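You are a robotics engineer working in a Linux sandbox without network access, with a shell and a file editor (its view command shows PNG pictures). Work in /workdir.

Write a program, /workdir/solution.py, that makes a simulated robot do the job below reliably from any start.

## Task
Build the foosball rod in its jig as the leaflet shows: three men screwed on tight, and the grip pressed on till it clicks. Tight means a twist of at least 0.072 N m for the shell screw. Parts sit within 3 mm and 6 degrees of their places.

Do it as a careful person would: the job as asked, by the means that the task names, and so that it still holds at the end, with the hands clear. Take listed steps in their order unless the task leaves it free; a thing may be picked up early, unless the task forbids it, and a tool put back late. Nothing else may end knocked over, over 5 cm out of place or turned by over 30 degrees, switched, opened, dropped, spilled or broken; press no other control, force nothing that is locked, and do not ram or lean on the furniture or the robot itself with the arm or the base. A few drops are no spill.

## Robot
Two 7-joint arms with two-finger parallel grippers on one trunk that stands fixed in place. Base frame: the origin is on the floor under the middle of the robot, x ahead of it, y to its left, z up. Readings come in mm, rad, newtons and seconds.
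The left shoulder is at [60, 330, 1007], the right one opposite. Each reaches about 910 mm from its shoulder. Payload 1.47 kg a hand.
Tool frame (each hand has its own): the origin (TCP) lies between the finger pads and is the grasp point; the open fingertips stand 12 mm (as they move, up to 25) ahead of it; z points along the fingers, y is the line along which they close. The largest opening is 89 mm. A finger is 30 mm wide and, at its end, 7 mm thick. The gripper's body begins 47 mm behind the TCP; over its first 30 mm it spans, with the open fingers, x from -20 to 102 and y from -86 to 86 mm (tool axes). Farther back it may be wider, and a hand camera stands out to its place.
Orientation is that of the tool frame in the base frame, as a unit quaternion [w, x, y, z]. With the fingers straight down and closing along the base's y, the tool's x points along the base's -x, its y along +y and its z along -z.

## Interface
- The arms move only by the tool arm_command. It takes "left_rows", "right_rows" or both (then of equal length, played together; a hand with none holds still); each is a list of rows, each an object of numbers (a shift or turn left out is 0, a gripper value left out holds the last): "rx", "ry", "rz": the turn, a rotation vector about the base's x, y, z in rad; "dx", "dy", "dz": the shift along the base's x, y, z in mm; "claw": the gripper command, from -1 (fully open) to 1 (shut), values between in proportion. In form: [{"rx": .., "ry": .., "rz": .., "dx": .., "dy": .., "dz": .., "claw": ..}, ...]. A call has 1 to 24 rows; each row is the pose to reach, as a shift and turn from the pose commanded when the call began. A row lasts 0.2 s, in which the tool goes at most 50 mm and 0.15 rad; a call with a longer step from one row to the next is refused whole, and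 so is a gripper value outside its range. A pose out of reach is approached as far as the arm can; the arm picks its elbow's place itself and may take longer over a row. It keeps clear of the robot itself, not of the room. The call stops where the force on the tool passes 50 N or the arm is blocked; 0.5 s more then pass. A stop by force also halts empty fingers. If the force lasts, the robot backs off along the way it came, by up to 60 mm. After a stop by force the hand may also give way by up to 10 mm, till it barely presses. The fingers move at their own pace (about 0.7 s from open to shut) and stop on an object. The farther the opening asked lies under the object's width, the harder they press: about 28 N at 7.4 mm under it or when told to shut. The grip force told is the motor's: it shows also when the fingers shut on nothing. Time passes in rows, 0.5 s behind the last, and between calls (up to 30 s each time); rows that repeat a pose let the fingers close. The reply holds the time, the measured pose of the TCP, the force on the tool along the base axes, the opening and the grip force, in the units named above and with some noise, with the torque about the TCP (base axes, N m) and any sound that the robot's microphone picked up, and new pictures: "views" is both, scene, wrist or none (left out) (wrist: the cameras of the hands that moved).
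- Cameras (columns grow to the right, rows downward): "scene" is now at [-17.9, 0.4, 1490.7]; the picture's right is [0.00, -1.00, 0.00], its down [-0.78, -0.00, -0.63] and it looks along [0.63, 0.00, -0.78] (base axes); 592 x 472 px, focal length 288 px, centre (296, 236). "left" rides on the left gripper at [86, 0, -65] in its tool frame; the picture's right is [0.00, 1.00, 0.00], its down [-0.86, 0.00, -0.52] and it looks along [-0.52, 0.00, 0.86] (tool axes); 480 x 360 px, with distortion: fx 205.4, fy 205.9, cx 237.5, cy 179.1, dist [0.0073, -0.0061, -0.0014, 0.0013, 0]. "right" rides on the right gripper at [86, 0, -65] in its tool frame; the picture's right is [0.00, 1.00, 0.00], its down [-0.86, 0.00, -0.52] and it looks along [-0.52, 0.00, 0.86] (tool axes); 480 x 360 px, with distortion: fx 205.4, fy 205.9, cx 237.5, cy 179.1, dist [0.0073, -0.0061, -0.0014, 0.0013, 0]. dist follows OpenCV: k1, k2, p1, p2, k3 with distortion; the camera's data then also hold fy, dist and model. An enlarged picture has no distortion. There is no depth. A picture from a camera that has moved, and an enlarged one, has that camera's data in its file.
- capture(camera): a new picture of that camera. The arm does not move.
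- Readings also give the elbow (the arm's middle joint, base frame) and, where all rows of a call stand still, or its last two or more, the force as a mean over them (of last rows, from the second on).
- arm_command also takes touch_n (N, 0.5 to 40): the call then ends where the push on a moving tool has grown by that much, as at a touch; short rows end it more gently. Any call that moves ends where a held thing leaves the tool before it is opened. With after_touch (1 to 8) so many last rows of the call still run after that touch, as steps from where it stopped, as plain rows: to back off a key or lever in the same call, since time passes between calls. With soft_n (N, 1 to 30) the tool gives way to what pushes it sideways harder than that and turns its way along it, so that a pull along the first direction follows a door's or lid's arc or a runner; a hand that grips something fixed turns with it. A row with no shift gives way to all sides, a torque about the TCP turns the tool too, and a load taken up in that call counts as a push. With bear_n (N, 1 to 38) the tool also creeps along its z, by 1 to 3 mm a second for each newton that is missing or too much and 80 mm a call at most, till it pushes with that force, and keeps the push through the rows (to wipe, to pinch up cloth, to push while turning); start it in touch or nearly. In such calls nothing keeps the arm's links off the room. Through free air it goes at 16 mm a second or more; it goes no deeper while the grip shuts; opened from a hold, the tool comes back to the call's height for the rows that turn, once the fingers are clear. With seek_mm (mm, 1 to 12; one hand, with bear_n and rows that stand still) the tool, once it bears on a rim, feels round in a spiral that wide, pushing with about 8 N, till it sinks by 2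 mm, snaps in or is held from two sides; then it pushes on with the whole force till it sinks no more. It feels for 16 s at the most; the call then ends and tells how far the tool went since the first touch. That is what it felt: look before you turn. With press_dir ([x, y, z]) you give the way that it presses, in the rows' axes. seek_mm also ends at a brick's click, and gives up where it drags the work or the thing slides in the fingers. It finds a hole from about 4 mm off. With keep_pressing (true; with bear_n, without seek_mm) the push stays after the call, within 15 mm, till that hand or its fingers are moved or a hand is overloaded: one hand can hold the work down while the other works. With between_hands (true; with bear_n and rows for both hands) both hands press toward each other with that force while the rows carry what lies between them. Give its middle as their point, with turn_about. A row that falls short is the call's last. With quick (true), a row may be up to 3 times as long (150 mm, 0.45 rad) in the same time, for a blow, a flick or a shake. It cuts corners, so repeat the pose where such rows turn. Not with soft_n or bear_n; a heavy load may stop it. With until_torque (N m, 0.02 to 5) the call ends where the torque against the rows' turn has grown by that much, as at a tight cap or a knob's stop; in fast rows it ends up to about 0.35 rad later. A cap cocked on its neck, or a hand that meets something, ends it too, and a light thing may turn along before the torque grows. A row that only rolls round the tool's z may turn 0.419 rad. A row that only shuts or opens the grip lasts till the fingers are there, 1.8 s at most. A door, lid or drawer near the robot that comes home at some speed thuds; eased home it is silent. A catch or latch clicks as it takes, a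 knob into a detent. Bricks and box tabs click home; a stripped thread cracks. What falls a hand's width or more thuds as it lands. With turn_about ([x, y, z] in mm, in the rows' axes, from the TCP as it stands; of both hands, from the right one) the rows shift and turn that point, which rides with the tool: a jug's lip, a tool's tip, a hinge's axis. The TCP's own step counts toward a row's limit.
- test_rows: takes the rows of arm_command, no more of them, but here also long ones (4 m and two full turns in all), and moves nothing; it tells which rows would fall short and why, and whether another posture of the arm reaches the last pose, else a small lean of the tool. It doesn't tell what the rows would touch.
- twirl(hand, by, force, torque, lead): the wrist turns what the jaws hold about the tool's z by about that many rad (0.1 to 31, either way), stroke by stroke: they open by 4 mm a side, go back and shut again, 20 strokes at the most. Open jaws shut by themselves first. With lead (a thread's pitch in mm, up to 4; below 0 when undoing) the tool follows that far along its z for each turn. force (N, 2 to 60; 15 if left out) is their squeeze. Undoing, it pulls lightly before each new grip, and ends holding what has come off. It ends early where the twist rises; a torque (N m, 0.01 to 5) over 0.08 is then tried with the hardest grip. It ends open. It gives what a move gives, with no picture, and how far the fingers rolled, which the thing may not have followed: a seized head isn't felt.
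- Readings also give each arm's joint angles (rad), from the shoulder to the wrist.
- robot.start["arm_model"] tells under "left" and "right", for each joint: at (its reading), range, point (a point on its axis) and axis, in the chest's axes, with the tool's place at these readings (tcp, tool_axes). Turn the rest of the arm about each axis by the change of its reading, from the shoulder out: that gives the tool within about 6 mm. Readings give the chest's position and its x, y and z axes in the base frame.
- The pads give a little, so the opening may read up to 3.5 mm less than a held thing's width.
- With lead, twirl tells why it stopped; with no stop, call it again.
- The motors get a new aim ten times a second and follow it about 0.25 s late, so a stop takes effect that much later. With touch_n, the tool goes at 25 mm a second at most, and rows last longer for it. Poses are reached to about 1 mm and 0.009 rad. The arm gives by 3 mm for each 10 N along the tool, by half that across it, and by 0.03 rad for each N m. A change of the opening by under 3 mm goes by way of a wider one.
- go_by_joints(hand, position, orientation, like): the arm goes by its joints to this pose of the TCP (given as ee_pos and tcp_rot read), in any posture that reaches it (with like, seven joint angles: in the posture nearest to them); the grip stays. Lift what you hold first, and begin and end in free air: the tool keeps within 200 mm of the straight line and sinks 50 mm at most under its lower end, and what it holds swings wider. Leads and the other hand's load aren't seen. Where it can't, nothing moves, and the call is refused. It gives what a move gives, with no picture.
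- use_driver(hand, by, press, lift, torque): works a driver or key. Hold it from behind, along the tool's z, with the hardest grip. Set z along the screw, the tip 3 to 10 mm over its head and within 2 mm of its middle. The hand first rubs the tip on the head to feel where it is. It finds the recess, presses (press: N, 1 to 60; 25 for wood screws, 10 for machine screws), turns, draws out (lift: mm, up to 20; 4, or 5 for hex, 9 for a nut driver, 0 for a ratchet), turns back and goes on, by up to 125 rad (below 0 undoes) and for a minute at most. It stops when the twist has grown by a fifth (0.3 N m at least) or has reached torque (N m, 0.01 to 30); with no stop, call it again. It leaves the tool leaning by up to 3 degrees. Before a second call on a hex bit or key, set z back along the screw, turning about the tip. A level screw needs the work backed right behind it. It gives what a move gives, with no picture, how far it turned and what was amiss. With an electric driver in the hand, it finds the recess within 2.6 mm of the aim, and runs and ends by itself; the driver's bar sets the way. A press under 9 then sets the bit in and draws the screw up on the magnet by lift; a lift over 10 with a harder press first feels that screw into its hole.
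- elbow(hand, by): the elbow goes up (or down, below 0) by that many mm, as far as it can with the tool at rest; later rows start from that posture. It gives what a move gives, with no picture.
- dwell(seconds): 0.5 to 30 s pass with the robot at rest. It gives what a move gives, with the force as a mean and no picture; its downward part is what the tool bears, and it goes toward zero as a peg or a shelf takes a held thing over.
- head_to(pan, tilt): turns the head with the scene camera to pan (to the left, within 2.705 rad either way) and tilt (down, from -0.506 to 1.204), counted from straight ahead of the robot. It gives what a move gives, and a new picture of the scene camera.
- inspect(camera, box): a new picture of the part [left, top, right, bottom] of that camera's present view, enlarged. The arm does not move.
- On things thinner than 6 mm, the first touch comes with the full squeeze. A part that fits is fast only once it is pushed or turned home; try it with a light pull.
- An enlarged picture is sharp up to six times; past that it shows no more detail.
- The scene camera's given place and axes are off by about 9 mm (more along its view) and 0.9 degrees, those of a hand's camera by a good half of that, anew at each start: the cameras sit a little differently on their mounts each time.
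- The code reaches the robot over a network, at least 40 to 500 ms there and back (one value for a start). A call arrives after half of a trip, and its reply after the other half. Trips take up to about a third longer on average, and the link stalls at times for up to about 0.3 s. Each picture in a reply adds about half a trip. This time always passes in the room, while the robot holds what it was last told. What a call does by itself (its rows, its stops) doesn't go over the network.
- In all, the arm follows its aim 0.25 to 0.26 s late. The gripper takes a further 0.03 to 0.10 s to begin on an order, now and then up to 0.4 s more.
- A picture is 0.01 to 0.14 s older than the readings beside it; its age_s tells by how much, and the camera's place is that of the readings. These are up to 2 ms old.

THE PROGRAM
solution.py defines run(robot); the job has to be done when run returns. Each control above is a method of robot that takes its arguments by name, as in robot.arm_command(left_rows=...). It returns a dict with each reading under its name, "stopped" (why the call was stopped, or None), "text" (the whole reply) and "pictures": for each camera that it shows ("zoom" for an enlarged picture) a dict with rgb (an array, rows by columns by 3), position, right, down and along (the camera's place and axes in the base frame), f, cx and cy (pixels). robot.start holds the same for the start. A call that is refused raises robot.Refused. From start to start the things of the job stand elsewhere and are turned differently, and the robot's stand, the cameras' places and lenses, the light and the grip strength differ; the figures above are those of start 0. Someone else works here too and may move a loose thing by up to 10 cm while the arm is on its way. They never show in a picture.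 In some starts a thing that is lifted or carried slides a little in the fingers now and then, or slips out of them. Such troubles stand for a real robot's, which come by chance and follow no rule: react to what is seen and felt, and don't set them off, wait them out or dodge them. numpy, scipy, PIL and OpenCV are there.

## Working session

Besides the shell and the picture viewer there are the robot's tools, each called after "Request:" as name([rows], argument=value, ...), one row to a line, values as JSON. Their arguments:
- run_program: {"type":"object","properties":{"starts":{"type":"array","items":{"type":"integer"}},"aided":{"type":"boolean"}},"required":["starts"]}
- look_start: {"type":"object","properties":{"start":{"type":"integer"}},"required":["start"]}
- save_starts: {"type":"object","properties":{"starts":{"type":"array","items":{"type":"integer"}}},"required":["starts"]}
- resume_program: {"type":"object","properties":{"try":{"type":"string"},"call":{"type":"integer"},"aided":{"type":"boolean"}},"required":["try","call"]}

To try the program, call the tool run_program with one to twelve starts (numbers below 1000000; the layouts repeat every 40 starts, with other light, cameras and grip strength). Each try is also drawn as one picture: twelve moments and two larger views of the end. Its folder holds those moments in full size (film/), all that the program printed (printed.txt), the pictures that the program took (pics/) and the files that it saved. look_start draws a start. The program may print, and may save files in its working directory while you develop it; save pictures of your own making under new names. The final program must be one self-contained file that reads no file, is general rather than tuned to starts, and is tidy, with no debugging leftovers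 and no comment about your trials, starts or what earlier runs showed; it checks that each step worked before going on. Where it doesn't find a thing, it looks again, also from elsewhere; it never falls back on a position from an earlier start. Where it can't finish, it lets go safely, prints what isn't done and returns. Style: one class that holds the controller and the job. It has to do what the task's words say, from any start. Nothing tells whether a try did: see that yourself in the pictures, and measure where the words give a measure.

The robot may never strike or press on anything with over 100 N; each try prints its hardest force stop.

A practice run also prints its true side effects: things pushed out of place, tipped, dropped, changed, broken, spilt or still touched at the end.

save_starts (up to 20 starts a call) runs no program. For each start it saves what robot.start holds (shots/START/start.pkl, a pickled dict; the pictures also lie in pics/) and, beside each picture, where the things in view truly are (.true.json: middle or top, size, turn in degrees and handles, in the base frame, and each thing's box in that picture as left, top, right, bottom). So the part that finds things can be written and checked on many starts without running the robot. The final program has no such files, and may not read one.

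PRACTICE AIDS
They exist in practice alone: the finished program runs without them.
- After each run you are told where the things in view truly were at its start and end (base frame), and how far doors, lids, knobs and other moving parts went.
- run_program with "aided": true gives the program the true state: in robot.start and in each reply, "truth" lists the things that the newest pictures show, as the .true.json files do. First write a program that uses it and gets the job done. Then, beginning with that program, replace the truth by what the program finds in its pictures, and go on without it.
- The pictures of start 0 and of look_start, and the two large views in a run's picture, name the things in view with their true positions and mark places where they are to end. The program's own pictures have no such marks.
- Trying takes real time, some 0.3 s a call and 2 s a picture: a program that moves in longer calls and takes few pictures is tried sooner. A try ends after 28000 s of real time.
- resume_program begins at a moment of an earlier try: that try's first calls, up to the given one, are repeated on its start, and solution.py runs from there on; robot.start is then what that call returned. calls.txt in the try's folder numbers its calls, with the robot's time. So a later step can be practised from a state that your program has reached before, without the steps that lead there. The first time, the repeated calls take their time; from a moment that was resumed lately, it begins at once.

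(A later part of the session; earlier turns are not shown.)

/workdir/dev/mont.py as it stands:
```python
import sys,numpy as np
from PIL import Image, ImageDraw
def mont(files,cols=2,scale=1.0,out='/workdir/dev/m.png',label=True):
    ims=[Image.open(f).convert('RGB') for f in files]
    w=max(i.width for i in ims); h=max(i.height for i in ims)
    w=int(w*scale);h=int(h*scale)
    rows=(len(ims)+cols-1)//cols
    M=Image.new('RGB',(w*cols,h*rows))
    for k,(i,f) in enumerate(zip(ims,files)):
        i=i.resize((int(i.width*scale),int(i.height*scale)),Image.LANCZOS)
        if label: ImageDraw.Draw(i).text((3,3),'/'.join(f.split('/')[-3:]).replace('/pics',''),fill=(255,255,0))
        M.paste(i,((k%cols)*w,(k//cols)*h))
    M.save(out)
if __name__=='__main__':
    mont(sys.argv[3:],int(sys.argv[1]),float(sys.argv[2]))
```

Request:
resume_program(try="028_start2", call=364, aided=true)

```text
start 2: the program ran to its end; ended at 633 s after 45 calls; force stops 0; side effects: fr driver is still touched; picture: runs/029_start2/film.png
truly, at the start (base frame, mm): foosball man back shell middle [520.0, 176.0, 749.0], turned -88.0 degrees; foosball man front shell middle [498.0, -425.0, 746.0], turned 111.0 degrees; foosball man back shell middle [525.0, 234.0, 749.0], turned -90.0 degrees; foosball man front shell middle [517.0, -523.0, 746.0], turned 95.0 degrees; foosball man back shell middle [520.0, 333.0, 749.0], turned 165.0 degrees; foosball man front shell middle [544.0, -645.0, 746.0], turned -108.0 degrees; spare foosball rod middle [764.0, -130.0, 760.0], turned -180.0 degrees; shell screw middle [452.0, -46.0, 753.0], turned -68.0 degrees; shell screw middle [462.0, -14.0, 753.0], turned 54.0 degrees; shell screw middle [727.0, -141.0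, 753.0], turned 114.0 degrees; rod grip middle [696.0, -493.0, 756.0], turned -6.0 degrees; cross screwdriver middle [482.0, -206.0, 755.0], turned 94.0 degrees
truly, at the end (base frame, mm): foosball man back shell middle [626.0, -130.0, 767.0], turned -91.0 degrees; foosball man front shell middle [626.0, -130.0, 777.0], turned -90.0 degrees; foosball man back shell middle [625.0, -320.0, 767.0], turned -90.0 degrees; foosball man front shell middle [626.0, 60.0, 777.0], turned -90.0 degrees; foosball man back shell middle [626.0, 60.0, 767.0], turned -90.0 degrees; foosball man front shell middle [625.0, -319.0, 777.0], turned -90.0 degrees; spare foosball rod middle [643.0, -130.0, 771.0], turned 180.0 degrees; shell screw middle [624.0, -130.0, 776.0], turned -103.0 degrees; shell screw middle [462.0, -14.0, 753.0], turned 54.0 degrees; rod grip middle [714.0, -522.0, 756.0], turned -21.0 degrees; cross screwdriver middle [621.0, -129.0, 888.0], turned 164.0 degrees; leaflet middle [940.0, -46.0, 873.0], turned -80.0 degrees
```

```bash
cd /workdir; grep "SHOT\|FIT\|CHECK\|Trace" runs/029_start2/log.txt | tr -s ' '; python3 dev/mont.py 4 0.9 runs/029_start2/shot_*.png
```

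```text
FIT driver 0.86 moved [-2.11 -1.23 -0.62] [ 0 -2 9] in jig [-160.6 -77. -5.5]
FIT driver 0.89 moved [-0.79 0.83 -1.43] [0 2 6] in jig [-17.6 1.2 146. ]
FIT front 0.77 moved [-0.03 0.1 0. ] [0 0 8] in jig [-0. 0.1 13.1]
SHOT above tip-head (fwd,left,up) [-0.21 0.19 2.64] az 1.45 pitch -0.266 F [ 0.25 -1.18 -1. ] T [0.02 0. 0.03] [([624.0, -130.0, 776.0], -33.0, 0), ([623.0, -135.0, 892.0], -94.0, 86)]
CHECKPOINT 387 above
SHOT touch tip-head (fwd,left,up) [ 0.6 -0.12 0.65] az 1.45 pitch -0.265 F [-0.41 0.05 0.5 ] T [-0.05 -0.07 0. ] [([624.0, -130.0, 776.0], -33.0, 0), ([624.0, -134.0, 889.0], -93.0, 86)]
SHOT press tip-head (fwd,left,up) [ 0.91 -0.28 0.6 ] az 1.45 pitch -0.261 F [-0.77 0.51 9.2 ] T [0.03 0.02 0.01] [([624.0, -130.0, 776.0], -33.0, 0), ([624.0, -134.0, 889.0], -92.0, 86)]
SHOT turn0 tip-head (fwd,left,up) [ 1.04 -0.74 0.5 ] az 1.24 pitch -0.262 F [0.41 0.98 9.7 ] T [ 0.03 -0.34 0. ] [([624.0, -130.0, 776.0], -33.0, 0), ([623.0, -134.0, 889.0], -104.0, 86)]
SHOT turn1 tip-head (fwd,left,up) [ 1.76 -0.84 0.49] az 1.05 pitch -0.262 F [-0.76 1.52 8. ] T [ 0.15 -0.22 0.02] [([624.0, -130.0, 776.0], -33.0, 0), ([623.0, -133.0, 889.0], -117.0, 86)]
SHOT turn2 tip-head (fwd,left,up) [ 1.58 -1.35 -0.4 ] az 0.84 pitch -0.262 F [-0.27 0.16 9. ] T [-0.02 -0.13 0.01] [([624.0, -130.0, 776.0], -34.0, 0), ([622.0, -133.0, 888.0], -124.0, 86)]
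SHOT turn3 tip-head (fwd,left,up) [ 2.22 -1.63 -0.16] az 0.64 pitch -0.259 F [-0.86 -0.98 9.6 ] T [-0.05 0.04 -0.01] [([624.0, -130.0, 776.0], -46.0, 0), ([622.0, -132.0, 888.0], -139.0, 86)]
SHOT turn4 tip-head (fwd,left,up) [ 2.77 -1.37 -0.31] az 0.45 pitch -0.257 F [-1.1 -1.14 8.9 ] T [-0.11 0.03 0.03] [([624.0, -130.0, 776.0], -57.0, 0), ([621.0, -131.0, 888.0], -144.0, 86)]
SHOT turn5 tip-head (fwd,left,up) [ 2.89 -1.68 -0.46] az 0.24 pitch -0.260 F [ 0.06 -1.04 9.6 ] T [-0.28 -0.08 -0.01] [([624.0, -130.0, 776.0], -69.0, 0), ([621.0, -131.0, 888.0], -160.0, 86)]
SHOT turn6 tip-head (fwd,left,up) [ 2.94 -1.06 -0.48] az 0.04 pitch -0.261 F [-0.89 -2.27 10.2 ] T [-0.34 0. -0.02] [([624.0, -130.0, 776.0], -80.0, 0), ([621.0, -130.0, 888.0], -171.0, 86)]
SHOT turn7 tip-head (fwd,left,up) [ 2.76 -0.97 -0.6 ] az -0.16 pitch -0.256 F [-1.13 -2.41 10.8 ] T [-0.44 0.03 -0.01] [([624.0, -130.0, 776.0], -92.0, 0), ([621.0, -129.0, 888.0], 180.0, 86)]
SHOT turn8 tip-head (fwd,left,up) [ 3.21 -0.74 -0.48] az -0.36 pitch -0.254 F [ 0.01 -2.02 9.6 ] T [-0.4 -0.12 -0.01] [([624.0, -130.0, 776.0], -103.0, 0), ([621.0, -129.0, 888.0], 164.0, 86)]
```

View /workdir/dev/m.png

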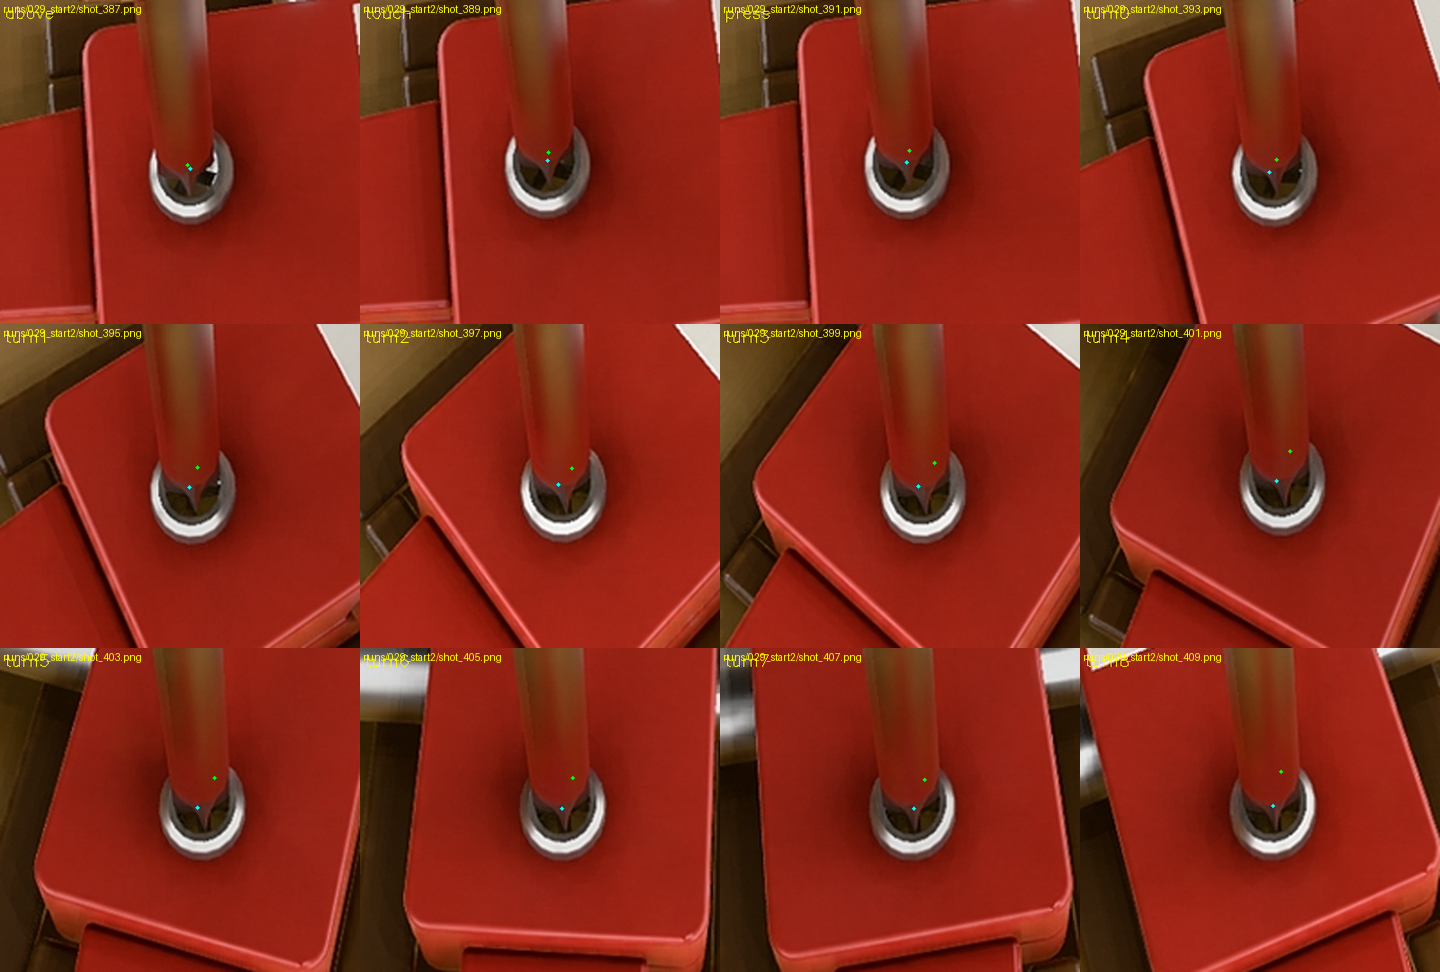

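```bash
cd /workdir/dev; wc -l p*.py devwrap.py; cat p1_geo.py
```

```text
   325 p1_geo.py
   406 p2_models.py
   382 p3_core.py
   339 p3_old.py
   569 p4_job.py
   255 p4_old.py
    78 devwrap.py
  2354 total
"""Builds the foosball rod: back shells, rod, front shells, screws, grip.

Lengths are in mm, angles in rad. A pose is a 4 x 4 matrix in the base frame.
"""
from functools import partial
from itertools import islice, product
from types import SimpleNamespace as Record

import cv2
import numpy as np
from scipy.optimize import least_squares
from scipy.spatial import ConvexHull, cKDTree
from scipy.spatial.transform import Rotation

# ------------------------------------------------------------------ geometry

UP = np.array([0.0, 0.0, 1.0])


def turn(vector):
    return Rotation.from_rotvec(vector).as_matrix()


def turn_vector(matrix):
    return Rotation.from_matrix(matrix).as_rotvec()


def pose(position=(0, 0, 0), rotation=np.eye(3)):
    matrix = np.eye(4)
    matrix[:3, :3], matrix[:3, 3] = rotation, position
    return matrix


def flat(position, yaw):
    return pose(position, turn(UP * yaw))


def shifted(matrix, shift):
    return pose(matrix[:3, 3] + shift, matrix[:3, :3])


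def inverse(matrix):
    return pose(-matrix[:3, :3].T @ matrix[:3, 3], matrix[:3, :3].T)


def apply(matrix, points):
    return np.asarray(points, float) @ matrix[:3, :3].T + matrix[:3, 3]


def yaw_of(matrix):
    return np.arctan2(matrix[1, 0], matrix[0, 0])


def unit(vector):
    return np.asarray(vector, float) / max(np.linalg.norm(vector), 1e-9)


def wrap(angle):
    return (angle + np.pi) % (2 * np.pi) - np.pi


def swing(a, b):
    """The smallest turn, as a vector, that takes direction a to direction b."""
    axis = np.cross(a, b)
    return unit(axis) * np.arctan2(np.linalg.norm(axis), np.dot(a, b))


def tool_axes(heading, lean=(0, 0, 0)):
    """Fingers down, the camera's side toward heading, then leaned by a turn."""
    return turn(lean) @ turn(UP * heading) @ np.diag([1.0, -1.0, -1.0])


def heading_and_lean(rotation):
    lean = swing(-UP, rotation[:3, 2])
    return yaw_of(turn(-lean) @ rotation[:3, :3]), lean


def gap(a, b):
    """How far two poses lie apart; a turn counts as at an arm of 100 mm."""
    return np.linalg.norm(np.r_[a[:3, 3] - b[:3, 3], 100 * turn_vector(a[:3, :3] @ b[:3, :3].T)])


def corners(x, y, z):
    return np.array([(a, b, c) for a in x for b in y for c in z], float)


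def ring(radius, count=16, phase=0.0):
    angles = phase + np.arange(count) * 2 * np.pi / count
    return radius * np.c_[np.cos(angles), np.sin(angles)]


def lathe(profile, count=16, phase=0.0):
    """Points of a body round the x axis, from pairs of (x, radius)."""
    return np.vstack([np.c_[np.full(count, x), ring(r, count, phase)] for x, r in profile])


# ------------------------------------------------------------------- cameras

def make_view(picture, mount_error=np.zeros(6)):
    """A picture with its camera, the camera's mounting error taken out."""
    axes = np.array([picture["right"], picture["down"], picture["along"]]).T
    axes = Rotation.from_matrix(axes).as_matrix()
    return Record(
        picture=picture, rgb=picture["rgb"], hidden=[],
        position=np.array(picture["position"], float) + axes @ mount_error[:3],
        axes=axes @ turn(mount_error[3:]),
        f=np.array([picture["f"], picture.get("fy", picture["f"])]),
        centre=np.array([picture["cx"], picture["cy"]]) - 0.5,
        dist=np.array(picture.get("dist", np.zeros(5)), float))


def distortion(view, xy):
    k1, k2, p1, p2, _ = view.dist
    x, y = xy[..., 0], xy[..., 1]
    r2 = np.minimum(x * x + y * y, 3.0)
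    radial = k1 * r2 + k2 * r2 * r2
    return np.stack([x * radial + 2 * p1 * x * y + p2 * (r2 + 2 * x * x),
                     y * radial + p1 * (r2 + 2 * y * y) + 2 * p2 * x * y], -1)


def project(view, points):
    local = (np.asarray(points, float) - view.position) @ view.axes
    xy = local[..., :2] / np.maximum(local[..., 2:], 1.0)
    if view.dist.any():
        xy = xy + distortion(view, xy)
    return xy * view.f + view.centre


def ray(view, pixel):
    seen = xy = (np.asarray(pixel, float) - view.centre) / view.f
    for _ in range(3):
        xy = seen - distortion(view, xy)
    return np.concatenate([xy, np.ones_like(xy[..., :1])], -1) @ view.axes.T


def at_height(view, pixel, z):
    direction = ray(view, pixel)
    return view.position + direction * ((z - view.position[2]) / direction[..., 2:])


def in_picture(view, pixels, margin=2):
    size = np.array(view.rgb.shape[1::-1])
    return np.all((pixels >= margin) & (pixels <= size - 1 - margin), -1)


def pixels_per_mm(view, point):
    return view.f[0] / max((np.asarray(point) - view.position) @ view.axes[:, 2], 1.0)


def sample(image, pixels):
    pixels = np.clip(pixels, -1e4, 1e4).astype(np.float32)
    return cv2.remap(image, pixels[..., 0], pixels[..., 1], cv2.INTER_LINEAR,
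                     borderMode=cv2.BORDER_REPLICATE)


def plan_grid(frame, half, step):
    """Points on a frame's xy plane: x grows with the columns, y with the rows."""
    x, y = (np.arange(-round(h / step), round(h / step) + 1) * step for h in half)
    x, y = np.meshgrid(x, y)
    return apply(frame, np.stack([x, y, np.zeros_like(x)], -1))


def plan_picture(views, grid):
    """The views' colours on a grid of points, and where any view sees them."""
    colours = np.zeros(grid.shape, np.float32)
    seen = np.zeros(grid.shape[:2], bool)
    for view in views:
        pixels = project(view, grid)
        shown = in_picture(view, pixels, 0) & ~seen
        if view.hidden:
            shown &= sample(silhouette(view, view.hidden), pixels) == 0
        colours[shown] = sample(view.rgb, pixels)[shown]
        seen |= shown
    return colours, seen


def silhouette(view, bodies):
    """The pixels that convex bodies cover."""
    mask = np.zeros(view.rgb.shape[:2], np.uint8)
    for body in bodies:
        hull = cv2.convexHull(np.round(np.clip(project(view, body), -2e4, 2e4) * 8).astype(np.int32))
        cv2.fillConvexPoly(mask, hull, 255, shift=3)
    return mask


def redness(rgb):
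    """High on the red plastic, also under glare; near zero on wood, steel and table."""
    rgb = rgb.astype(np.float32)
    return rgb[..., 0] - 2 * rgb[..., 1] + rgb[..., 2]


def colours_of(rgb):
    return 60 * np.log(rgb.astype(np.float32) + 30)


def whiteness(rgb):
    """High on steel and paper, low on all that is coloured or dark; on a logarithmic scale."""
    return 60 * np.log(rgb.min(-1).astype(np.float32) + 15)


def peak_offset(before, at, after):
    return 0.5 * (before - after) / np.minimum(before - 2 * at + after, -1e-6)


# --------------------------------------------------------------- outline fit

def edge_points(solid, pixels, spacing):
    """Points along a closed chain of corners, with their outward normals."""
    points, normals = [], []
    middle = pixels.mean(0)
    for i in range(len(solid)):
        j = (i + 1) % len(solid)
        along = pixels[j] - pixels[i]
        length = np.linalg.norm(along)
        if length < 0.3 * spacing:
            continue
        normal = np.array([along[1], -along[0]]) / length
        normal *= np.sign(normal @ (pixels[i] - middle))
        count = int(min(max(1, round(length / spacing)), 80))
        share = (np.arange(count)[:, None] + 0.5) / count
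        points.append(solid[i] + share * (solid[j] - solid[i]))
        normals.append(np.tile(normal, (count, 1)))
    if not points:
        return np.zeros((0, 3)), np.zeros((0, 2))
    return np.vstack(points), np.vstack(normals)


def depth_inside(hull, pixels):
    """How far each pixel lies inside a convex polygon (below 0 outside)."""
    along = np.roll(hull, -1, 0) - hull
    normals = np.c_[along[:, 1], -along[:, 0]]
    normals /= np.maximum(np.linalg.norm(normals, axis=1, keepdims=True), 1e-9)
    normals *= np.sign(((hull - hull.mean(0)) * normals).sum(1, keepdims=True))
    return ((hull * normals).sum(1) - pixels @ normals.T).min(1)


def outline(view, model, place):
    """The model's visible border points (its own frame) and their normals in the picture."""
    scale = pixels_per_mm(view, place[:3, 3])
    spacing = max(model.spacing * scale, 2.0)
    hulls = []
    for part in model.parts + model.covers:
        pixels = project(view, apply(place, part))
        order = cv2.convexHull(pixels.astype(np.float32), returnPoints=False)[:, 0]
        hulls.append((part[order], pixels[order]))
    points, normals = [], []
    for i, (solid, hull) in enumerate(hulls[:len(model.parts)]):
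        found, normal = edge_points(solid, hull, spacing)
        pixels = project(view, apply(place, found))
        keep = model.real(found)
        for j, (_, other) in enumerate(hulls):
            if j != i and len(other) > 2:
                keep &= depth_inside(other, pixels + normal * 0.8 * scale) < -0.3 * scale
        points.append(found[keep])
        normals.append(normal[keep])
    for mark in model.marks:
        if (view.position - apply(place, mark[0])) @ place[:3, 2] > 0:
            found, normal = edge_points(mark, project(view, apply(place, mark)), spacing / 2)
            points.append(found)
            normals.append(-normal)
    points, normals = np.vstack(points), np.vstack(normals)
    pixels = project(view, apply(place, points))
    keep = in_picture(view, pixels, 3)
    if view.hidden and len(points):
        keep &= sample(silhouette(view, view.hidden), pixels[None])[0] == 0
    return points[keep], normals[keep]


def find_edges(image, pixels, normals, reach, least):
    """Along each normal: the offset of the steepest fall of the image, and whether it is clear."""
    steps = np.arange(-int(reach) - 2, int(reach) + 3, dtype=float)
    profiles = sample(image, pixels[:, None] + steps[None, :, None] * normals[:, None])
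    fall = (profiles[:, :-2] - profiles[:, 2:]).reshape(len(pixels), len(steps) - 2, -1)
    fall = fall[..., 0] if fall.shape[2] == 1 else np.linalg.norm(fall, axis=2)
    steps = steps[1:-1]
    best = 1 + np.argmax((fall * (1 - 0.4 * np.abs(steps) / steps[-1]))[:, 1:-1], 1)
    before, at, after = (fall[np.arange(len(best)), best + k] for k in (-1, 0, 1))
    clear = (at > least) & (at >= 0.9 * np.maximum(before, after))
    return steps[best] + np.clip(peak_offset(before, at, after), -1, 1), clear


def fit_outline(views, model, guess, freedom, reaches=(4, 2, 1, 0.7)):
    """Fits a model's pose to its borders in the views.

    freedom is the guess's uncertainty along and about the model's own axes.
    Gives the pose and the share of the border that was found where it belongs.
    """
    images = [cv2.GaussianBlur(model.channel(view.rgb), (0, 0), 1.0) for view in views]
    freedom, change = np.asarray(freedom, float), np.zeros(6)

    def placed(values):
        return guess @ pose(values[:3] * freedom[:3], turn(values[3:] * freedom[3:]))

    share = 0.0
    for reach in reaches:
        place, matches, total = placed(change), [], 0
        for view, image in zip(views, images):
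            points, normals = outline(view, model, place)
            if not len(points):
                continue
            scale = pixels_per_mm(view, place[:3, 3])
            pixels = project(view, apply(place, points))
            offsets, clear = find_edges(image, pixels, normals, max(reach * scale, 2), model.contrast)
            targets = pixels + offsets[:, None] * normals
            matches.append((view, points[clear], normals[clear], targets[clear], scale))
            total += len(points)
        if sum(len(match[1]) for match in matches) < 10:
            return place, 0.0

        def misses(values):
            return np.concatenate([
                ((project(view, apply(placed(values), points)) - targets) * normals).sum(1) / scale
                for view, points, normals, targets, scale in matches])

        for _ in range(4):
            miss = misses(change)
            slope = np.array([(misses(change + 1e-3 * e) - miss) / 1e-3 for e in np.eye(6)]).T
            weight = 1 / (1 + (miss / (0.25 * reach)) ** 2) / 0.4 ** 2
            change -= np.linalg.solve(slope.T @ (slope * weight[:, None]) + np.eye(6),
                                      slope.T @ (miss * weight) + change)
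        grain = max(1 / match[4] for match in matches)
        share = np.sum(np.abs(misses(change)) < model.slack + 0.5 * grain) / total
    return placed(change), share
```

```bash
cd /workdir/dev; cat p2_models.py
```

```text
# ------------------------------------------------------- the jig and its parts
# The jig's frame: the origin is on the plate under the rod's axis, at the
# middle nest; x points from the men's feet to their heads, y to the rod's stop.

USUAL_HEIGHT = 760.0  # of the plate above the floor; only a first guess for the search
PLATE_THICK = 18.0
NESTS = (-190.0, 0.0, 190.0)
LABELS = np.array([(-87.0, y, 0.0) for y in NESTS])
LABEL_SIZE = (11.0, 26.0)
STOP_FACE = 451.4
SHELL_THICK = 12.4
HOLE = np.array([-19.0, 0.0, SHELL_THICK])
ROD_LENGTH, ROD_RADIUS = 900.0, 8.0
ROD_ON_REST = np.array([121.0, 0.0, 2.0])
GRIP_LENGTH, GRIP_WIDTH, GRIP_DEPTH = 110.0, 31.0, 60.0
SCREW_LENGTH, HEAD_HEIGHT, HEAD_RADIUS, SHANK_RADIUS = 26.0, 4.0, 4.5, 2.5
TWIST = 0.13  # N m; well over the 0.072 that counts as tight
TABLE = ((-213.0, 330.0), (-625.0, 625.0))
PLATE = ((-94.0, 56.0), (-245.0, 245.0))
FIXTURES = [  # x range, y range, top
    (*PLATE, 0.0),
    ((-25, 25), (245, 470), 0.0),
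    ((-25, 25), (451, 470), 30.0),
    ((106, 136), (-284, 284), -10.0),
    ((100, 142), (256, 284), 6.0),
    ((100, 142), (-284, -256), 6.0),
    ((-164, -132), (72, 198), -4.0),
] + [((-36, 28), (y + a, y + b), 3.5) for y in NESTS for a, b in ((-23.5, -16.5), (16.5, 23.5))]
NAMES = {"back": "back shell", "front": "front shell", "rod": "rod", "screw": "screw", "grip": "grip",
         "driver": "screwdriver"}
ATTEMPTS = 5


def half_man(side):
    """The convex pieces of a shell: torso, head, legs and the black foot.

    The origin is on the rod's axis, x points to the head, z from back to front.
    """
    rim = []
    for inset, z in ((0.0, 0.0), (0.0, SHELL_THICK - 0.5), (0.5, SHELL_THICK)):
        for x, y, radius, quarter in ((18.0, 11.05, 5.0, 0), (-27.0, 13.05, 3.0, 1)):
            for angle in (quarter + np.linspace(0, 1, 4)) * np.pi / 2:
                a, b = x + (radius - inset) * np.cos(angle), y + (radius - inset) * np.sin(angle)
                rim += [(a, b, z), (a, -b, z)]
    head = np.vstack([np.c_[ring(11.1 * np.cos(a), 24) + (32.4, 0), np.full(24, 10.5 * np.sin(a))]
                      for a in np.linspace(0, 1.4, 7)])
    legs = np.vstack([corners([-30], (-10.1, 10.1), (0, 5.3)), corners([-62], (-7.6, 7.6), (0, 5.3))])
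    foot = corners((-77, -62), (-11, 11), (0, 6.5))
    return [part * (1, 1, side) for part in (np.array(rim), head, legs, foot)]


def make_model(parts, covers=(), marks=(), real=None, channel=redness, contrast=7.0, spacing=1.5, slack=0.4):
    """parts give the outline, covers only hide it, marks are light patches on the upper face."""
    return Record(parts=list(parts), covers=list(covers), marks=list(marks), channel=channel,
                  contrast=contrast, spacing=spacing, slack=slack,
                  real=real or (lambda points: np.ones(len(points), bool)))


def off_groove(points):
    return (np.abs(points[:, 0]) > 9.5) | (np.abs(points[:, 2]) > 9.5)


def filled(points, step=3.0):
    """A cloud that covers the surface of a convex body."""
    hull = ConvexHull(points)
    cloud = []
    for a, b, c in points[hull.simplices]:
        count = int(max(np.linalg.norm(b - a), np.linalg.norm(c - a), np.linalg.norm(c - b)) / step) + 1
        i, j = np.nonzero(np.add.outer(np.arange(count + 1), np.arange(count + 1)) <= count)
        cloud.append(a + np.outer(i / count, b - a) + np.outer(j / count, c - a))
    cloud = np.vstack(cloud)
    return cloud[np.unique(np.round(cloud / step * 1.5), axis=0, return_index=True)[1]]


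FRONT, BACK = half_man(1), half_man(-1)
STRIPE = np.array([(x, y, SHELL_THICK + 0.1) for x, y in ((0.9, -14.6), (8.1, -14.6), (8.1, 14.6), (0.9, 14.6))])
PEG = np.vstack([np.c_[ring(2.5, 8) + (16, 0), np.full(8, z)] for z in (0, 6)])
OCTAGON = GRIP_WIDTH / 2 / np.cos(np.pi / 8)
GRIP = lathe([(-55, OCTAGON - 2), (-53, OCTAGON), (53, OCTAGON), (55, OCTAGON - 2)], 8, np.pi / 8)
SCREW_HEAD = lathe([(22, HEAD_RADIUS), (24.7, HEAD_RADIUS), (26, 3.4)])
SCREW_SHANK = lathe([(0, 2.0), (0.6, SHANK_RADIUS), (22, SHANK_RADIUS)])
ROD = lathe([(-450, ROD_RADIUS), (450, ROD_RADIUS)], 12)
BUMPER = lathe([(415, 11.5), (440, 11.5)], 24)
DRIVER_TIP, HANDLE_WIDTH = np.array([103.0, 0.0, 0.0]), 33.0
DRIVER = [lathe([(-102, 6), (-100, 12), (-96, 15.5), (-90, 16.6), (-60, 16.6), (-42, 15.8), (-20, 12.6)], 24),
          lathe([(-20, 12.6), (-9, 13.8), (-4, 12.6), (-1, 9.5), (0, 5)], 24),
          lathe([(0, 3), (88, 3), (99, 2.5), (103, 0.6)], 12)]
BODIES = {"back": BACK + [PEG], "front": FRONT, "grip": [GRIP], "screw": [SCREW_HEAD, SCREW_SHANK],
          "rod": [ROD, BUMPER], "driver": DRIVER}
CLOUDS = {kind: np.vstack([filled(part, 6.0 if kind == "rod" else 3.0) for part in parts])
          for kind, parts in BODIES.items()}
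FIXTURE_BODIES = [corners(x, y, (-PLATE_THICK, top)) for x, y, top in FIXTURES]
FIXTURE_CLOUD = np.vstack([filled(body, 5.0) for body in FIXTURE_BODIES])
LEAFLET = np.array([(x, y, z) for x, z in ((0, 0), (145, 0), (145, 268)) for y in (-213, 213)], float)
LEAFLET_CLOUD = filled(LEAFLET, 9.0)
MODELS = {
    "back": make_model(BACK[:3], [BACK[3], PEG], real=off_groove),
    "front": make_model(FRONT[:3], [FRONT[3]], [STRIPE], real=off_groove),
    "grip": make_model([GRIP]),
    "screw": make_model([SCREW_HEAD, SCREW_SHANK], channel=whiteness, contrast=8.0, spacing=0.8),
    "driver": make_model(DRIVER, channel=colours_of, contrast=6.0, slack=1.0),
}
MODELS["bumper"] = make_model([BUMPER, lathe([(440, ROD_RADIUS), (449, ROD_RADIUS), (450, 7)], 24)],
                              [lathe([(300, ROD_RADIUS), (415, ROD_RADIUS)], 24)], channel=colours_of, contrast=6.0)
STANDING = turn((0, -np.pi / 2, 0))
LYING = pose((0, 0, 0), turn((0, -0.09, 0)))
TIP_DOWN = pose((0, 0, 0), turn((0, 0.07, 0)))
RESTING_HEIGHT = {"back": SHELL_THICK, "front": 0.0, "grip": GRIP_WIDTH / 2, "driver": 13.0}


def middle_of(thing):
    return apply(thing.pose, CLOUDS[thing.kind].mean(0))


def is_standing(place):
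    return place[2, 0] > 0.9


# ------------------------------------------------------------------- the robot

HANDS = ("left", "right")
SIDE = {"left": 1.0, "right": -1.0}
CAMERAS = HANDS + ("scene",)
SHOULDER = {hand: np.array([60.0, 330.0 * SIDE[hand], 1007.0]) for hand in HANDS}
PARKING = {hand: np.array([300.0, 560.0 * SIDE[hand], 1060.0]) for hand in HANDS}
FULL_OPENING = 89.0
SWING_SAG = 50.0
FINGER_MARGIN = np.array([[-1.0], [1.0]])
WRIST_BACK, WRIST_ASIDE, ARM_REACH = 247.0, 76.0, 637.0


def make_row(start, goal, opening=None):
    values = np.r_[goal[:3, 3] - start[:3, 3], turn_vector(goal[:3, :3] @ start[:3, :3].T)]
    row = dict(zip(("dx", "dy", "dz", "rx", "ry", "rz"), values.tolist()))
    if opening is not None:
        row["claw"] = float(1 - 2 * opening / FULL_OPENING)
    return row


def finger_reach(opening):
    """How far the fingertips stand ahead of the TCP."""
    return np.interp(opening, [0, 16, 32, 45, 60, 75, 89], [24.6, 25.3, 24.8, 23.7, 21.3, 17.5, 12.4])


def finger_boxes(opening):
    """Low and high corners of the boxes that hold the fingers, in the tool's frame."""
    tip, inner = finger_reach(opening), opening / 2
    boxes = []
    for width, thick, start, end in ((15, 7, 0, 38), (9, 13, 8, 38), (12, 24, 34, 75)):
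        for side in (-1, 1):
            y = sorted((side * inner, side * (inner + thick)))
            boxes.append(((-width, y[0], tip - end), (width, y[1], tip - start)))
    return np.array(boxes, float)


def hand_boxes(opening):
    body = [((-22, -60, -80), (22, 60, -40)), ((-45, -45, -260), (45, 45, -75)),
            ((20, -45, -110), (110, 45, -47))]
    return np.concatenate([finger_boxes(opening), body])


def box_corners(box):
    return corners(*np.transpose(box))


def box_clearance(boxes, points):
    """The least distance from the points to the boxes; below 0 where one is inside."""
    if not len(points):
        return 99.0
    beyond = np.maximum(boxes[:, None, 0] - points, points - boxes[:, None, 1])
    return float((np.linalg.norm(np.maximum(beyond, 0), axis=2) + np.minimum(beyond.max(2), 0)).min())


# ---------------------------------------------------------------- recognition

def find_label(view, frame, window, step):
    """The pixel at the middle of the FOOT label that lies near the frame's origin, or None."""
    half = np.array(LABEL_SIZE) / 2
    size, rim = np.round(2 * half[::-1] / step).astype(int), int(round(1.5 / step))
    pattern = np.zeros(size + 2 * rim, np.float32)
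    pattern[rim:-rim, rim:-rim] = 1
    matches = []
    for height in np.arange(-(window // 8), window // 8 + 1) * 6:
        grid = plan_grid(shifted(frame, UP * height), half + window + 3, step)
        colours, seen = plan_picture([view], grid)
        white = cv2.morphologyEx(colours.min(2), cv2.MORPH_CLOSE, np.ones((rim * 3 // 4 * 2 + 1,) * 2, np.uint8))
        _, score, _, (column, row) = cv2.minMaxLoc(cv2.matchTemplate(white, pattern, cv2.TM_CCOEFF_NORMED))
        if seen[row:row + pattern.shape[0], column:column + pattern.shape[1]].all():
            matches.append((score, grid[0, 0], white, column + rim, row + rim))
    if not matches or max(match[0] for match in matches) < 0.65:
        return None
    _, origin, white, column, row = max(matches, key=lambda match: match[0])

    def edge(profile, guess):
        """Where the profile falls fastest near the guess."""
        fall = -np.gradient(cv2.GaussianBlur(profile[None], (0, 0), 1.0)[0])
        low = max(guess - rim + 1, 1)
        k = low + int(np.argmax(fall[low:min(guess + rim - 1, len(fall) - 1)]))
        return step * (k + np.clip(peak_offset(*fall[k - 1:k + 2]), -1, 1))

    # The label's near edge is not used: the plate's bright rim runs beside it.
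    x = edge(white[row + rim // 2:row + size[0] - rim // 2].mean(0), column + size[1]) - half[0]
    along = white[:, column + rim:column + size[1] - rim].mean(1)
    first, last = edge(-along, row), edge(along, row + size[0])
    if abs(last - first - LABEL_SIZE[1]) > 1.0 + 1.5 / pixels_per_mm(view, frame[:3, 3]):
        return None
    return project(view, origin + frame[:3, :3] @ (x, (first + last) / 2, 0))


def turned_patterns(pattern, count, span=2 * np.pi):
    """A square pattern turned about its middle, with each turn's angle."""
    middle = (pattern.shape[0] - 1) / 2
    for angle in (np.arange(count) - count // 2) * span / count:
        matrix = cv2.getRotationMatrix2D((middle, middle), -np.degrees(angle), 1.0)
        yield angle, cv2.warpAffine(pattern, matrix, pattern.shape)


def best_matches(image, pattern, count, span=2 * np.pi):
    """For each pixel the best score of the turned pattern there, and that turn."""
    best, angles = np.full(image.shape, -np.inf, np.float32), np.zeros(image.shape)
    for angle, turned in turned_patterns(pattern, count, span):
        score = cv2.filter2D(image, -1, turned, borderType=cv2.BORDER_CONSTANT)
        angles[score > best] = angle
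        best = np.maximum(best, score)
    return best, angles


def footprint(parts, radius, step, margin, holes=()):
    """A pattern that sums to 1 on the parts' plan and counts a margin round it against it."""
    size = int(radius / step)
    mask = np.zeros((2 * size + 1, 2 * size + 1), np.uint8)
    for value, bodies in ((1, parts), (0, holes)):
        for body in bodies:
            hull = cv2.convexHull(np.round((body[:, :2] / step + size) * 16).astype(np.int32))
            cv2.fillConvexPoly(mask, hull, value, shift=4)
    around = cv2.dilate(mask, np.ones((3, 3), np.uint8), iterations=round(margin / step)) - mask
    return (mask / mask.sum() - 0.5 * around / around.sum()).astype(np.float32)


def find_jig(view, height):
    """A first pose of the jig, from its wooden outline in the scene picture."""
    step = 4.0
    grid = plan_grid(flat((650, 0, height), 0), (500, 900), step)
    colours, _ = plan_picture([view], grid)
    red, green, blue = np.moveaxis(colours, 2, 0)
    wood = ((green > 1.25 * blue) & (red > green) & (red < 1.7 * green) & (green > 50)).astype(np.float32)
    pattern = footprint([corners(x, y, [0]) for x, y, _ in FIXTURES[:2]], 500, step, 16)
    score, angles = best_matches(wood, pattern, 41, 1.2)
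    best = np.unravel_index(np.argmax(score), score.shape)
    return flat(grid[best], angles[best]) if score[best] > 0.45 else None


def has_stripe(views, place):
    points = apply(place, corners((3, 4.5, 6), np.linspace(-10, 10, 6), [SHELL_THICK]))
    beside = apply(place, corners((-9, -6), np.linspace(-10, 10, 6), [SHELL_THICK]))
    stripe, seen = plan_picture(views, points[None])
    face, face_seen = plan_picture(views, beside[None])
    if not (seen.any() and face_seen.any()):
        return False
    return bool(np.median(stripe[seen][:, 1]) > 1.2 * np.median(face[face_seen][:, 1]) + 15
                and np.median(redness(stripe)[seen]) < 0.5 * np.median(redness(face)[face_seen]))


def find_red_parts(views, frame, half, support):
    """The shells and grips that lie round a frame's origin; support gives the height under a point."""
    step = 2.0
    grid = plan_grid(shifted(frame, UP * 8), half, step)
    colours, _ = plan_picture(views, grid)
    red = np.clip((redness(colours) - 15) / 25, 0, 1) * (colours[..., 1] - colours[..., 2] < 0.22 * colours[..., 0])
    red = red.astype(np.float32)
    guesses = []
    for shape, parts in (("shell", BACK[:3]), ("grip", [GRIP])):
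        score, angles = best_matches(red, footprint(parts, 76, step, 8), 36)
        peaks = (score > 0.5) & (score == cv2.dilate(score, np.ones((9, 9), np.uint8)))
        guesses += [(score[i], shape, grid[i], angles[i] + yaw_of(frame)) for i in zip(*np.nonzero(peaks))]
    found = []
    for _, shape, point, yaw in sorted(guesses, key=lambda guess: -guess[0])[:40]:
        body = apply(flat(point, yaw), (-5, 0, 0))
        if any(thing.share > 0.8 and thing.tree.query(body)[0] < 14 for thing in found):
            continue
        showing = [view for view in views if in_picture(view, project(view, point), -20)]
        for kind in ("grip",) if shape == "grip" else ("back", "front"):
            z = support(point) + RESTING_HEIGHT[kind]
            middle = z + (SHELL_THICK / 2 - RESTING_HEIGHT[kind]) * (shape == "shell")
            start = at_height(showing[0], project(showing[0], point), middle) if showing else point
            place, share = fit_outline(showing, MODELS[kind], flat((*start[:2], z), yaw),
                                       (10, 10, 0.1, 0.001, 0.001, 0.2), (7, 4, 2, 1))
            if share > 0.5 and (kind == "grip" or has_stripe(showing, flat(
                    (*place[:2, 3], support(point)), yaw_of(place))) == (kind == "front")):
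                found.append(Record(kind=kind, pose=place, share=share, tree=cKDTree(apply(place, CLOUDS[kind]))))
    things = []
    for thing in sorted(found, key=lambda thing: -thing.share):
        core = apply(thing.pose, [(x, 0, 0) for x in (-40, -20, 0, 20)])
        if all(np.sum(other.tree.query(core)[0] < 16) < 2 for other in things):
            things.append(thing)
    return [Record(kind=thing.kind, pose=thing.pose, share=thing.share, done=False) for thing in things]


def bodies_of(kind, place):
    return [apply(place, body) for body in BODIES[kind]]


def fit_screw(view, blob, floor):
    """The pose of a standing or lying screw that covers a patch of pixels best, and how well."""
    pixels = np.argwhere(blob)[:, ::-1]
    points = at_height(view, pixels, floor + 3)
    axis = np.linalg.svd(points - points.mean(0), full_matrices=False)[2][0]
    guesses = [(pose(at_height(view, pixels.mean(0), floor + 16) - UP * 16, STANDING),
                (0.01, 1.5, 1.5, 0.001, 0.001, 0.001), 0.08)]
    for way in (axis, -axis):
        lying = flat(points.mean(0) - 14.5 * way - UP * 0.5, np.arctan2(way[1], way[0])) @ LYING
        guesses.append((lying, (2, 2, 0.01, 0.001, 0.001, 0.15), 0.0))
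    fits = []
    for guess, freedom, bonus in guesses:
        place, _ = fit_outline([view], MODELS["screw"], guess, freedom, (1.5, 1))
        cover = silhouette(view, bodies_of("screw", place)) > 0
        fits.append((place, np.sum(cover & blob) / np.sum(cover | blob) + bonus))
    return max(fits, key=lambda fit: fit[1])


def find_screws(views, frame, half, support, known):
    """The screws round a frame's origin, the likeliest first; known are the bodies of other things."""
    found = []
    for view in views:
        scale = pixels_per_mm(view, at_height(view, np.array(view.rgb.shape[1::-1]) / 2, frame[2, 3]))
        white = cv2.GaussianBlur(whiteness(view.rgb), (0, 0), 0.5 * scale)
        wide, narrow = (cv2.getStructuringElement(cv2.MORPH_ELLIPSE, (round(radius * scale) * 2 + 1,) * 2)
                        for radius in (7, 2))
        relief = cv2.morphologyEx(cv2.morphologyEx(white, cv2.MORPH_CLOSE, narrow), cv2.MORPH_TOPHAT, wide)
        bright = (relief > np.maximum(22, 0.5 * cv2.dilate(relief, narrow))).astype(np.uint8)
        bright[silhouette(view, view.hidden + known) > 0] = 0
        _, labels, stats, middles = cv2.connectedComponentsWithStats(bright)
        areas = stats[:, cv2.CC_STAT_AREA] / scale ** 2
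        for label in np.nonzero((areas > 30) & (areas < 320))[0]:
            point, blob = at_height(view, middles[label], frame[2, 3] + 10), labels == label
            if np.any(np.abs(apply(inverse(frame), point)[:2]) > half):
                continue
            mask = blob.astype(np.uint8)
            around = cv2.dilate(mask, wide) > cv2.dilate(mask, narrow)
            red, _, blue = view.rgb[blob].mean(0)
            if red < 1.6 * blue and np.percentile(white[around], 80) < np.median(white[blob]) - 25:
                place, share = fit_screw(view, blob, support(point))
                if share > 0.45:
                    found.append(Record(kind="screw", pose=place, share=share, done=False))
    screws = []
    for screw in sorted(found, key=lambda screw: -screw.share):
        if all(np.linalg.norm(middle_of(screw) - middle_of(other)) > 9 for other in screws):
            screws.append(screw)
    return screws


def off_table(views, grid, size):
    """Where a patch of at least this many cells lacks the table's tint."""
    colours, seen = plan_picture(views, grid)
    tint = np.log((colours[..., 2] + 8) / (colours[..., 0] + 8))
    odd = seen & (tint < 0.4 * np.percentile(tint[seen], 70))
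    return cv2.morphologyEx(odd.astype(np.uint8), cv2.MORPH_OPEN, np.ones((size, size), np.uint8)) > 0


def find_leaflet(views, table):
    """The pose of the leaflet's stand behind the rod's rest, from its lower edge, or None."""
    grid = plan_grid(table @ pose((246, 0, 0)), (84, 450), 3.0)
    paper = off_table(views, grid, 7)
    rows = max(np.split(np.arange(len(paper)), np.nonzero(paper.sum(1) < 8)[0]), key=len)[1:]
    if len(rows) < 100:
        return None
    edge = apply(inverse(table), grid[rows, paper[rows].argmax(1)])
    inner = edge[len(edge) // 5:-len(edge) // 5]
    slope, offset = np.polyfit(inner[:, 1], inner[:, 0], 1)
    along = edge[edge[:, 0] < offset + slope * edge[:, 1] + 12, 1]
    half = LEAFLET[:, 1].max() / np.hypot(1, slope)
    y = along.max() - half if slope > 0 else along.min() + half
    return table @ flat((offset + slope * y, y, 0), -np.arctan(slope))


def find_drivers(views, frame, half, support):
    """The screwdriver, told by its handle's orange ends and dark middle; a list of one or none."""
    step, turns = 3.0, 72
    grid = plan_grid(shifted(frame, UP * 20), half, step)
    colours, seen = plan_picture(views, grid)
    red, green, blue = np.moveaxis(colours, 2, 0)
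    orange = (red > 1.55 * green) & (red > 2 * blue) & (green - blue > 0.12 * red)
    dark = off_table(views, grid, 1) & (colours.max(2) < np.median(colours.max(2)[seen])) & (red < 1.7 * blue)
    ends, middle = ([corners(x, (-y, y), [0]) for x, y in spans]
                    for spans in ([((-49, -35), 13), ((27, 49), 12)], [((-31, 22), 14)]))
    scores = np.array([[cv2.filter2D(mask.astype(np.float32), -1, turned)
                        for _, turned in turned_patterns(footprint(parts, 63, step, 9), turns)]
                       for mask, parts in ((orange, ends), (dark, middle))])
    score = np.sqrt(np.maximum(scores, 0).prod(0))
    index, row, column = np.unravel_index(np.argmax(score), score.shape)
    point, yaw = grid[row, column], 2 * np.pi * index / turns + yaw_of(frame)
    fits = [fit_outline(views, MODELS["driver"],
                        flat((*point[:2], support(point) + RESTING_HEIGHT["driver"]), way) @ pose((51, 0, 0)) @ TIP_DOWN,
                        (8, 8, 0.1, 0.001, 0.001, 0.1), (8, 4, 2, 1)) for way in (yaw, yaw + np.pi)]
    place, share = max(fits, key=lambda fit: fit[1])
    return [Record(kind="driver", pose=place, share=share, done=False)] if score.max() > 0.25 and share > 0.5 else []


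def find_clutter(views, table, known):
    """Points of whatever else lies on the table."""
    height = 32.0
    grid = plan_grid(table @ pose((*np.mean(TABLE, 1), height / 2)), np.ptp(TABLE, axis=1) / 2 - 12, 3.0)
    margin = corners((-5, 5), (-5, 5), [0])
    grown = [(body[:, None] + margin).reshape(-1, 3) for body in known]
    points = grid[off_table([Record(**{**vars(view), "hidden": grown}) for view in views], grid, 4)]
    return np.vstack([points + UP * z for z in (-height / 4, height / 8, height / 2)])
```

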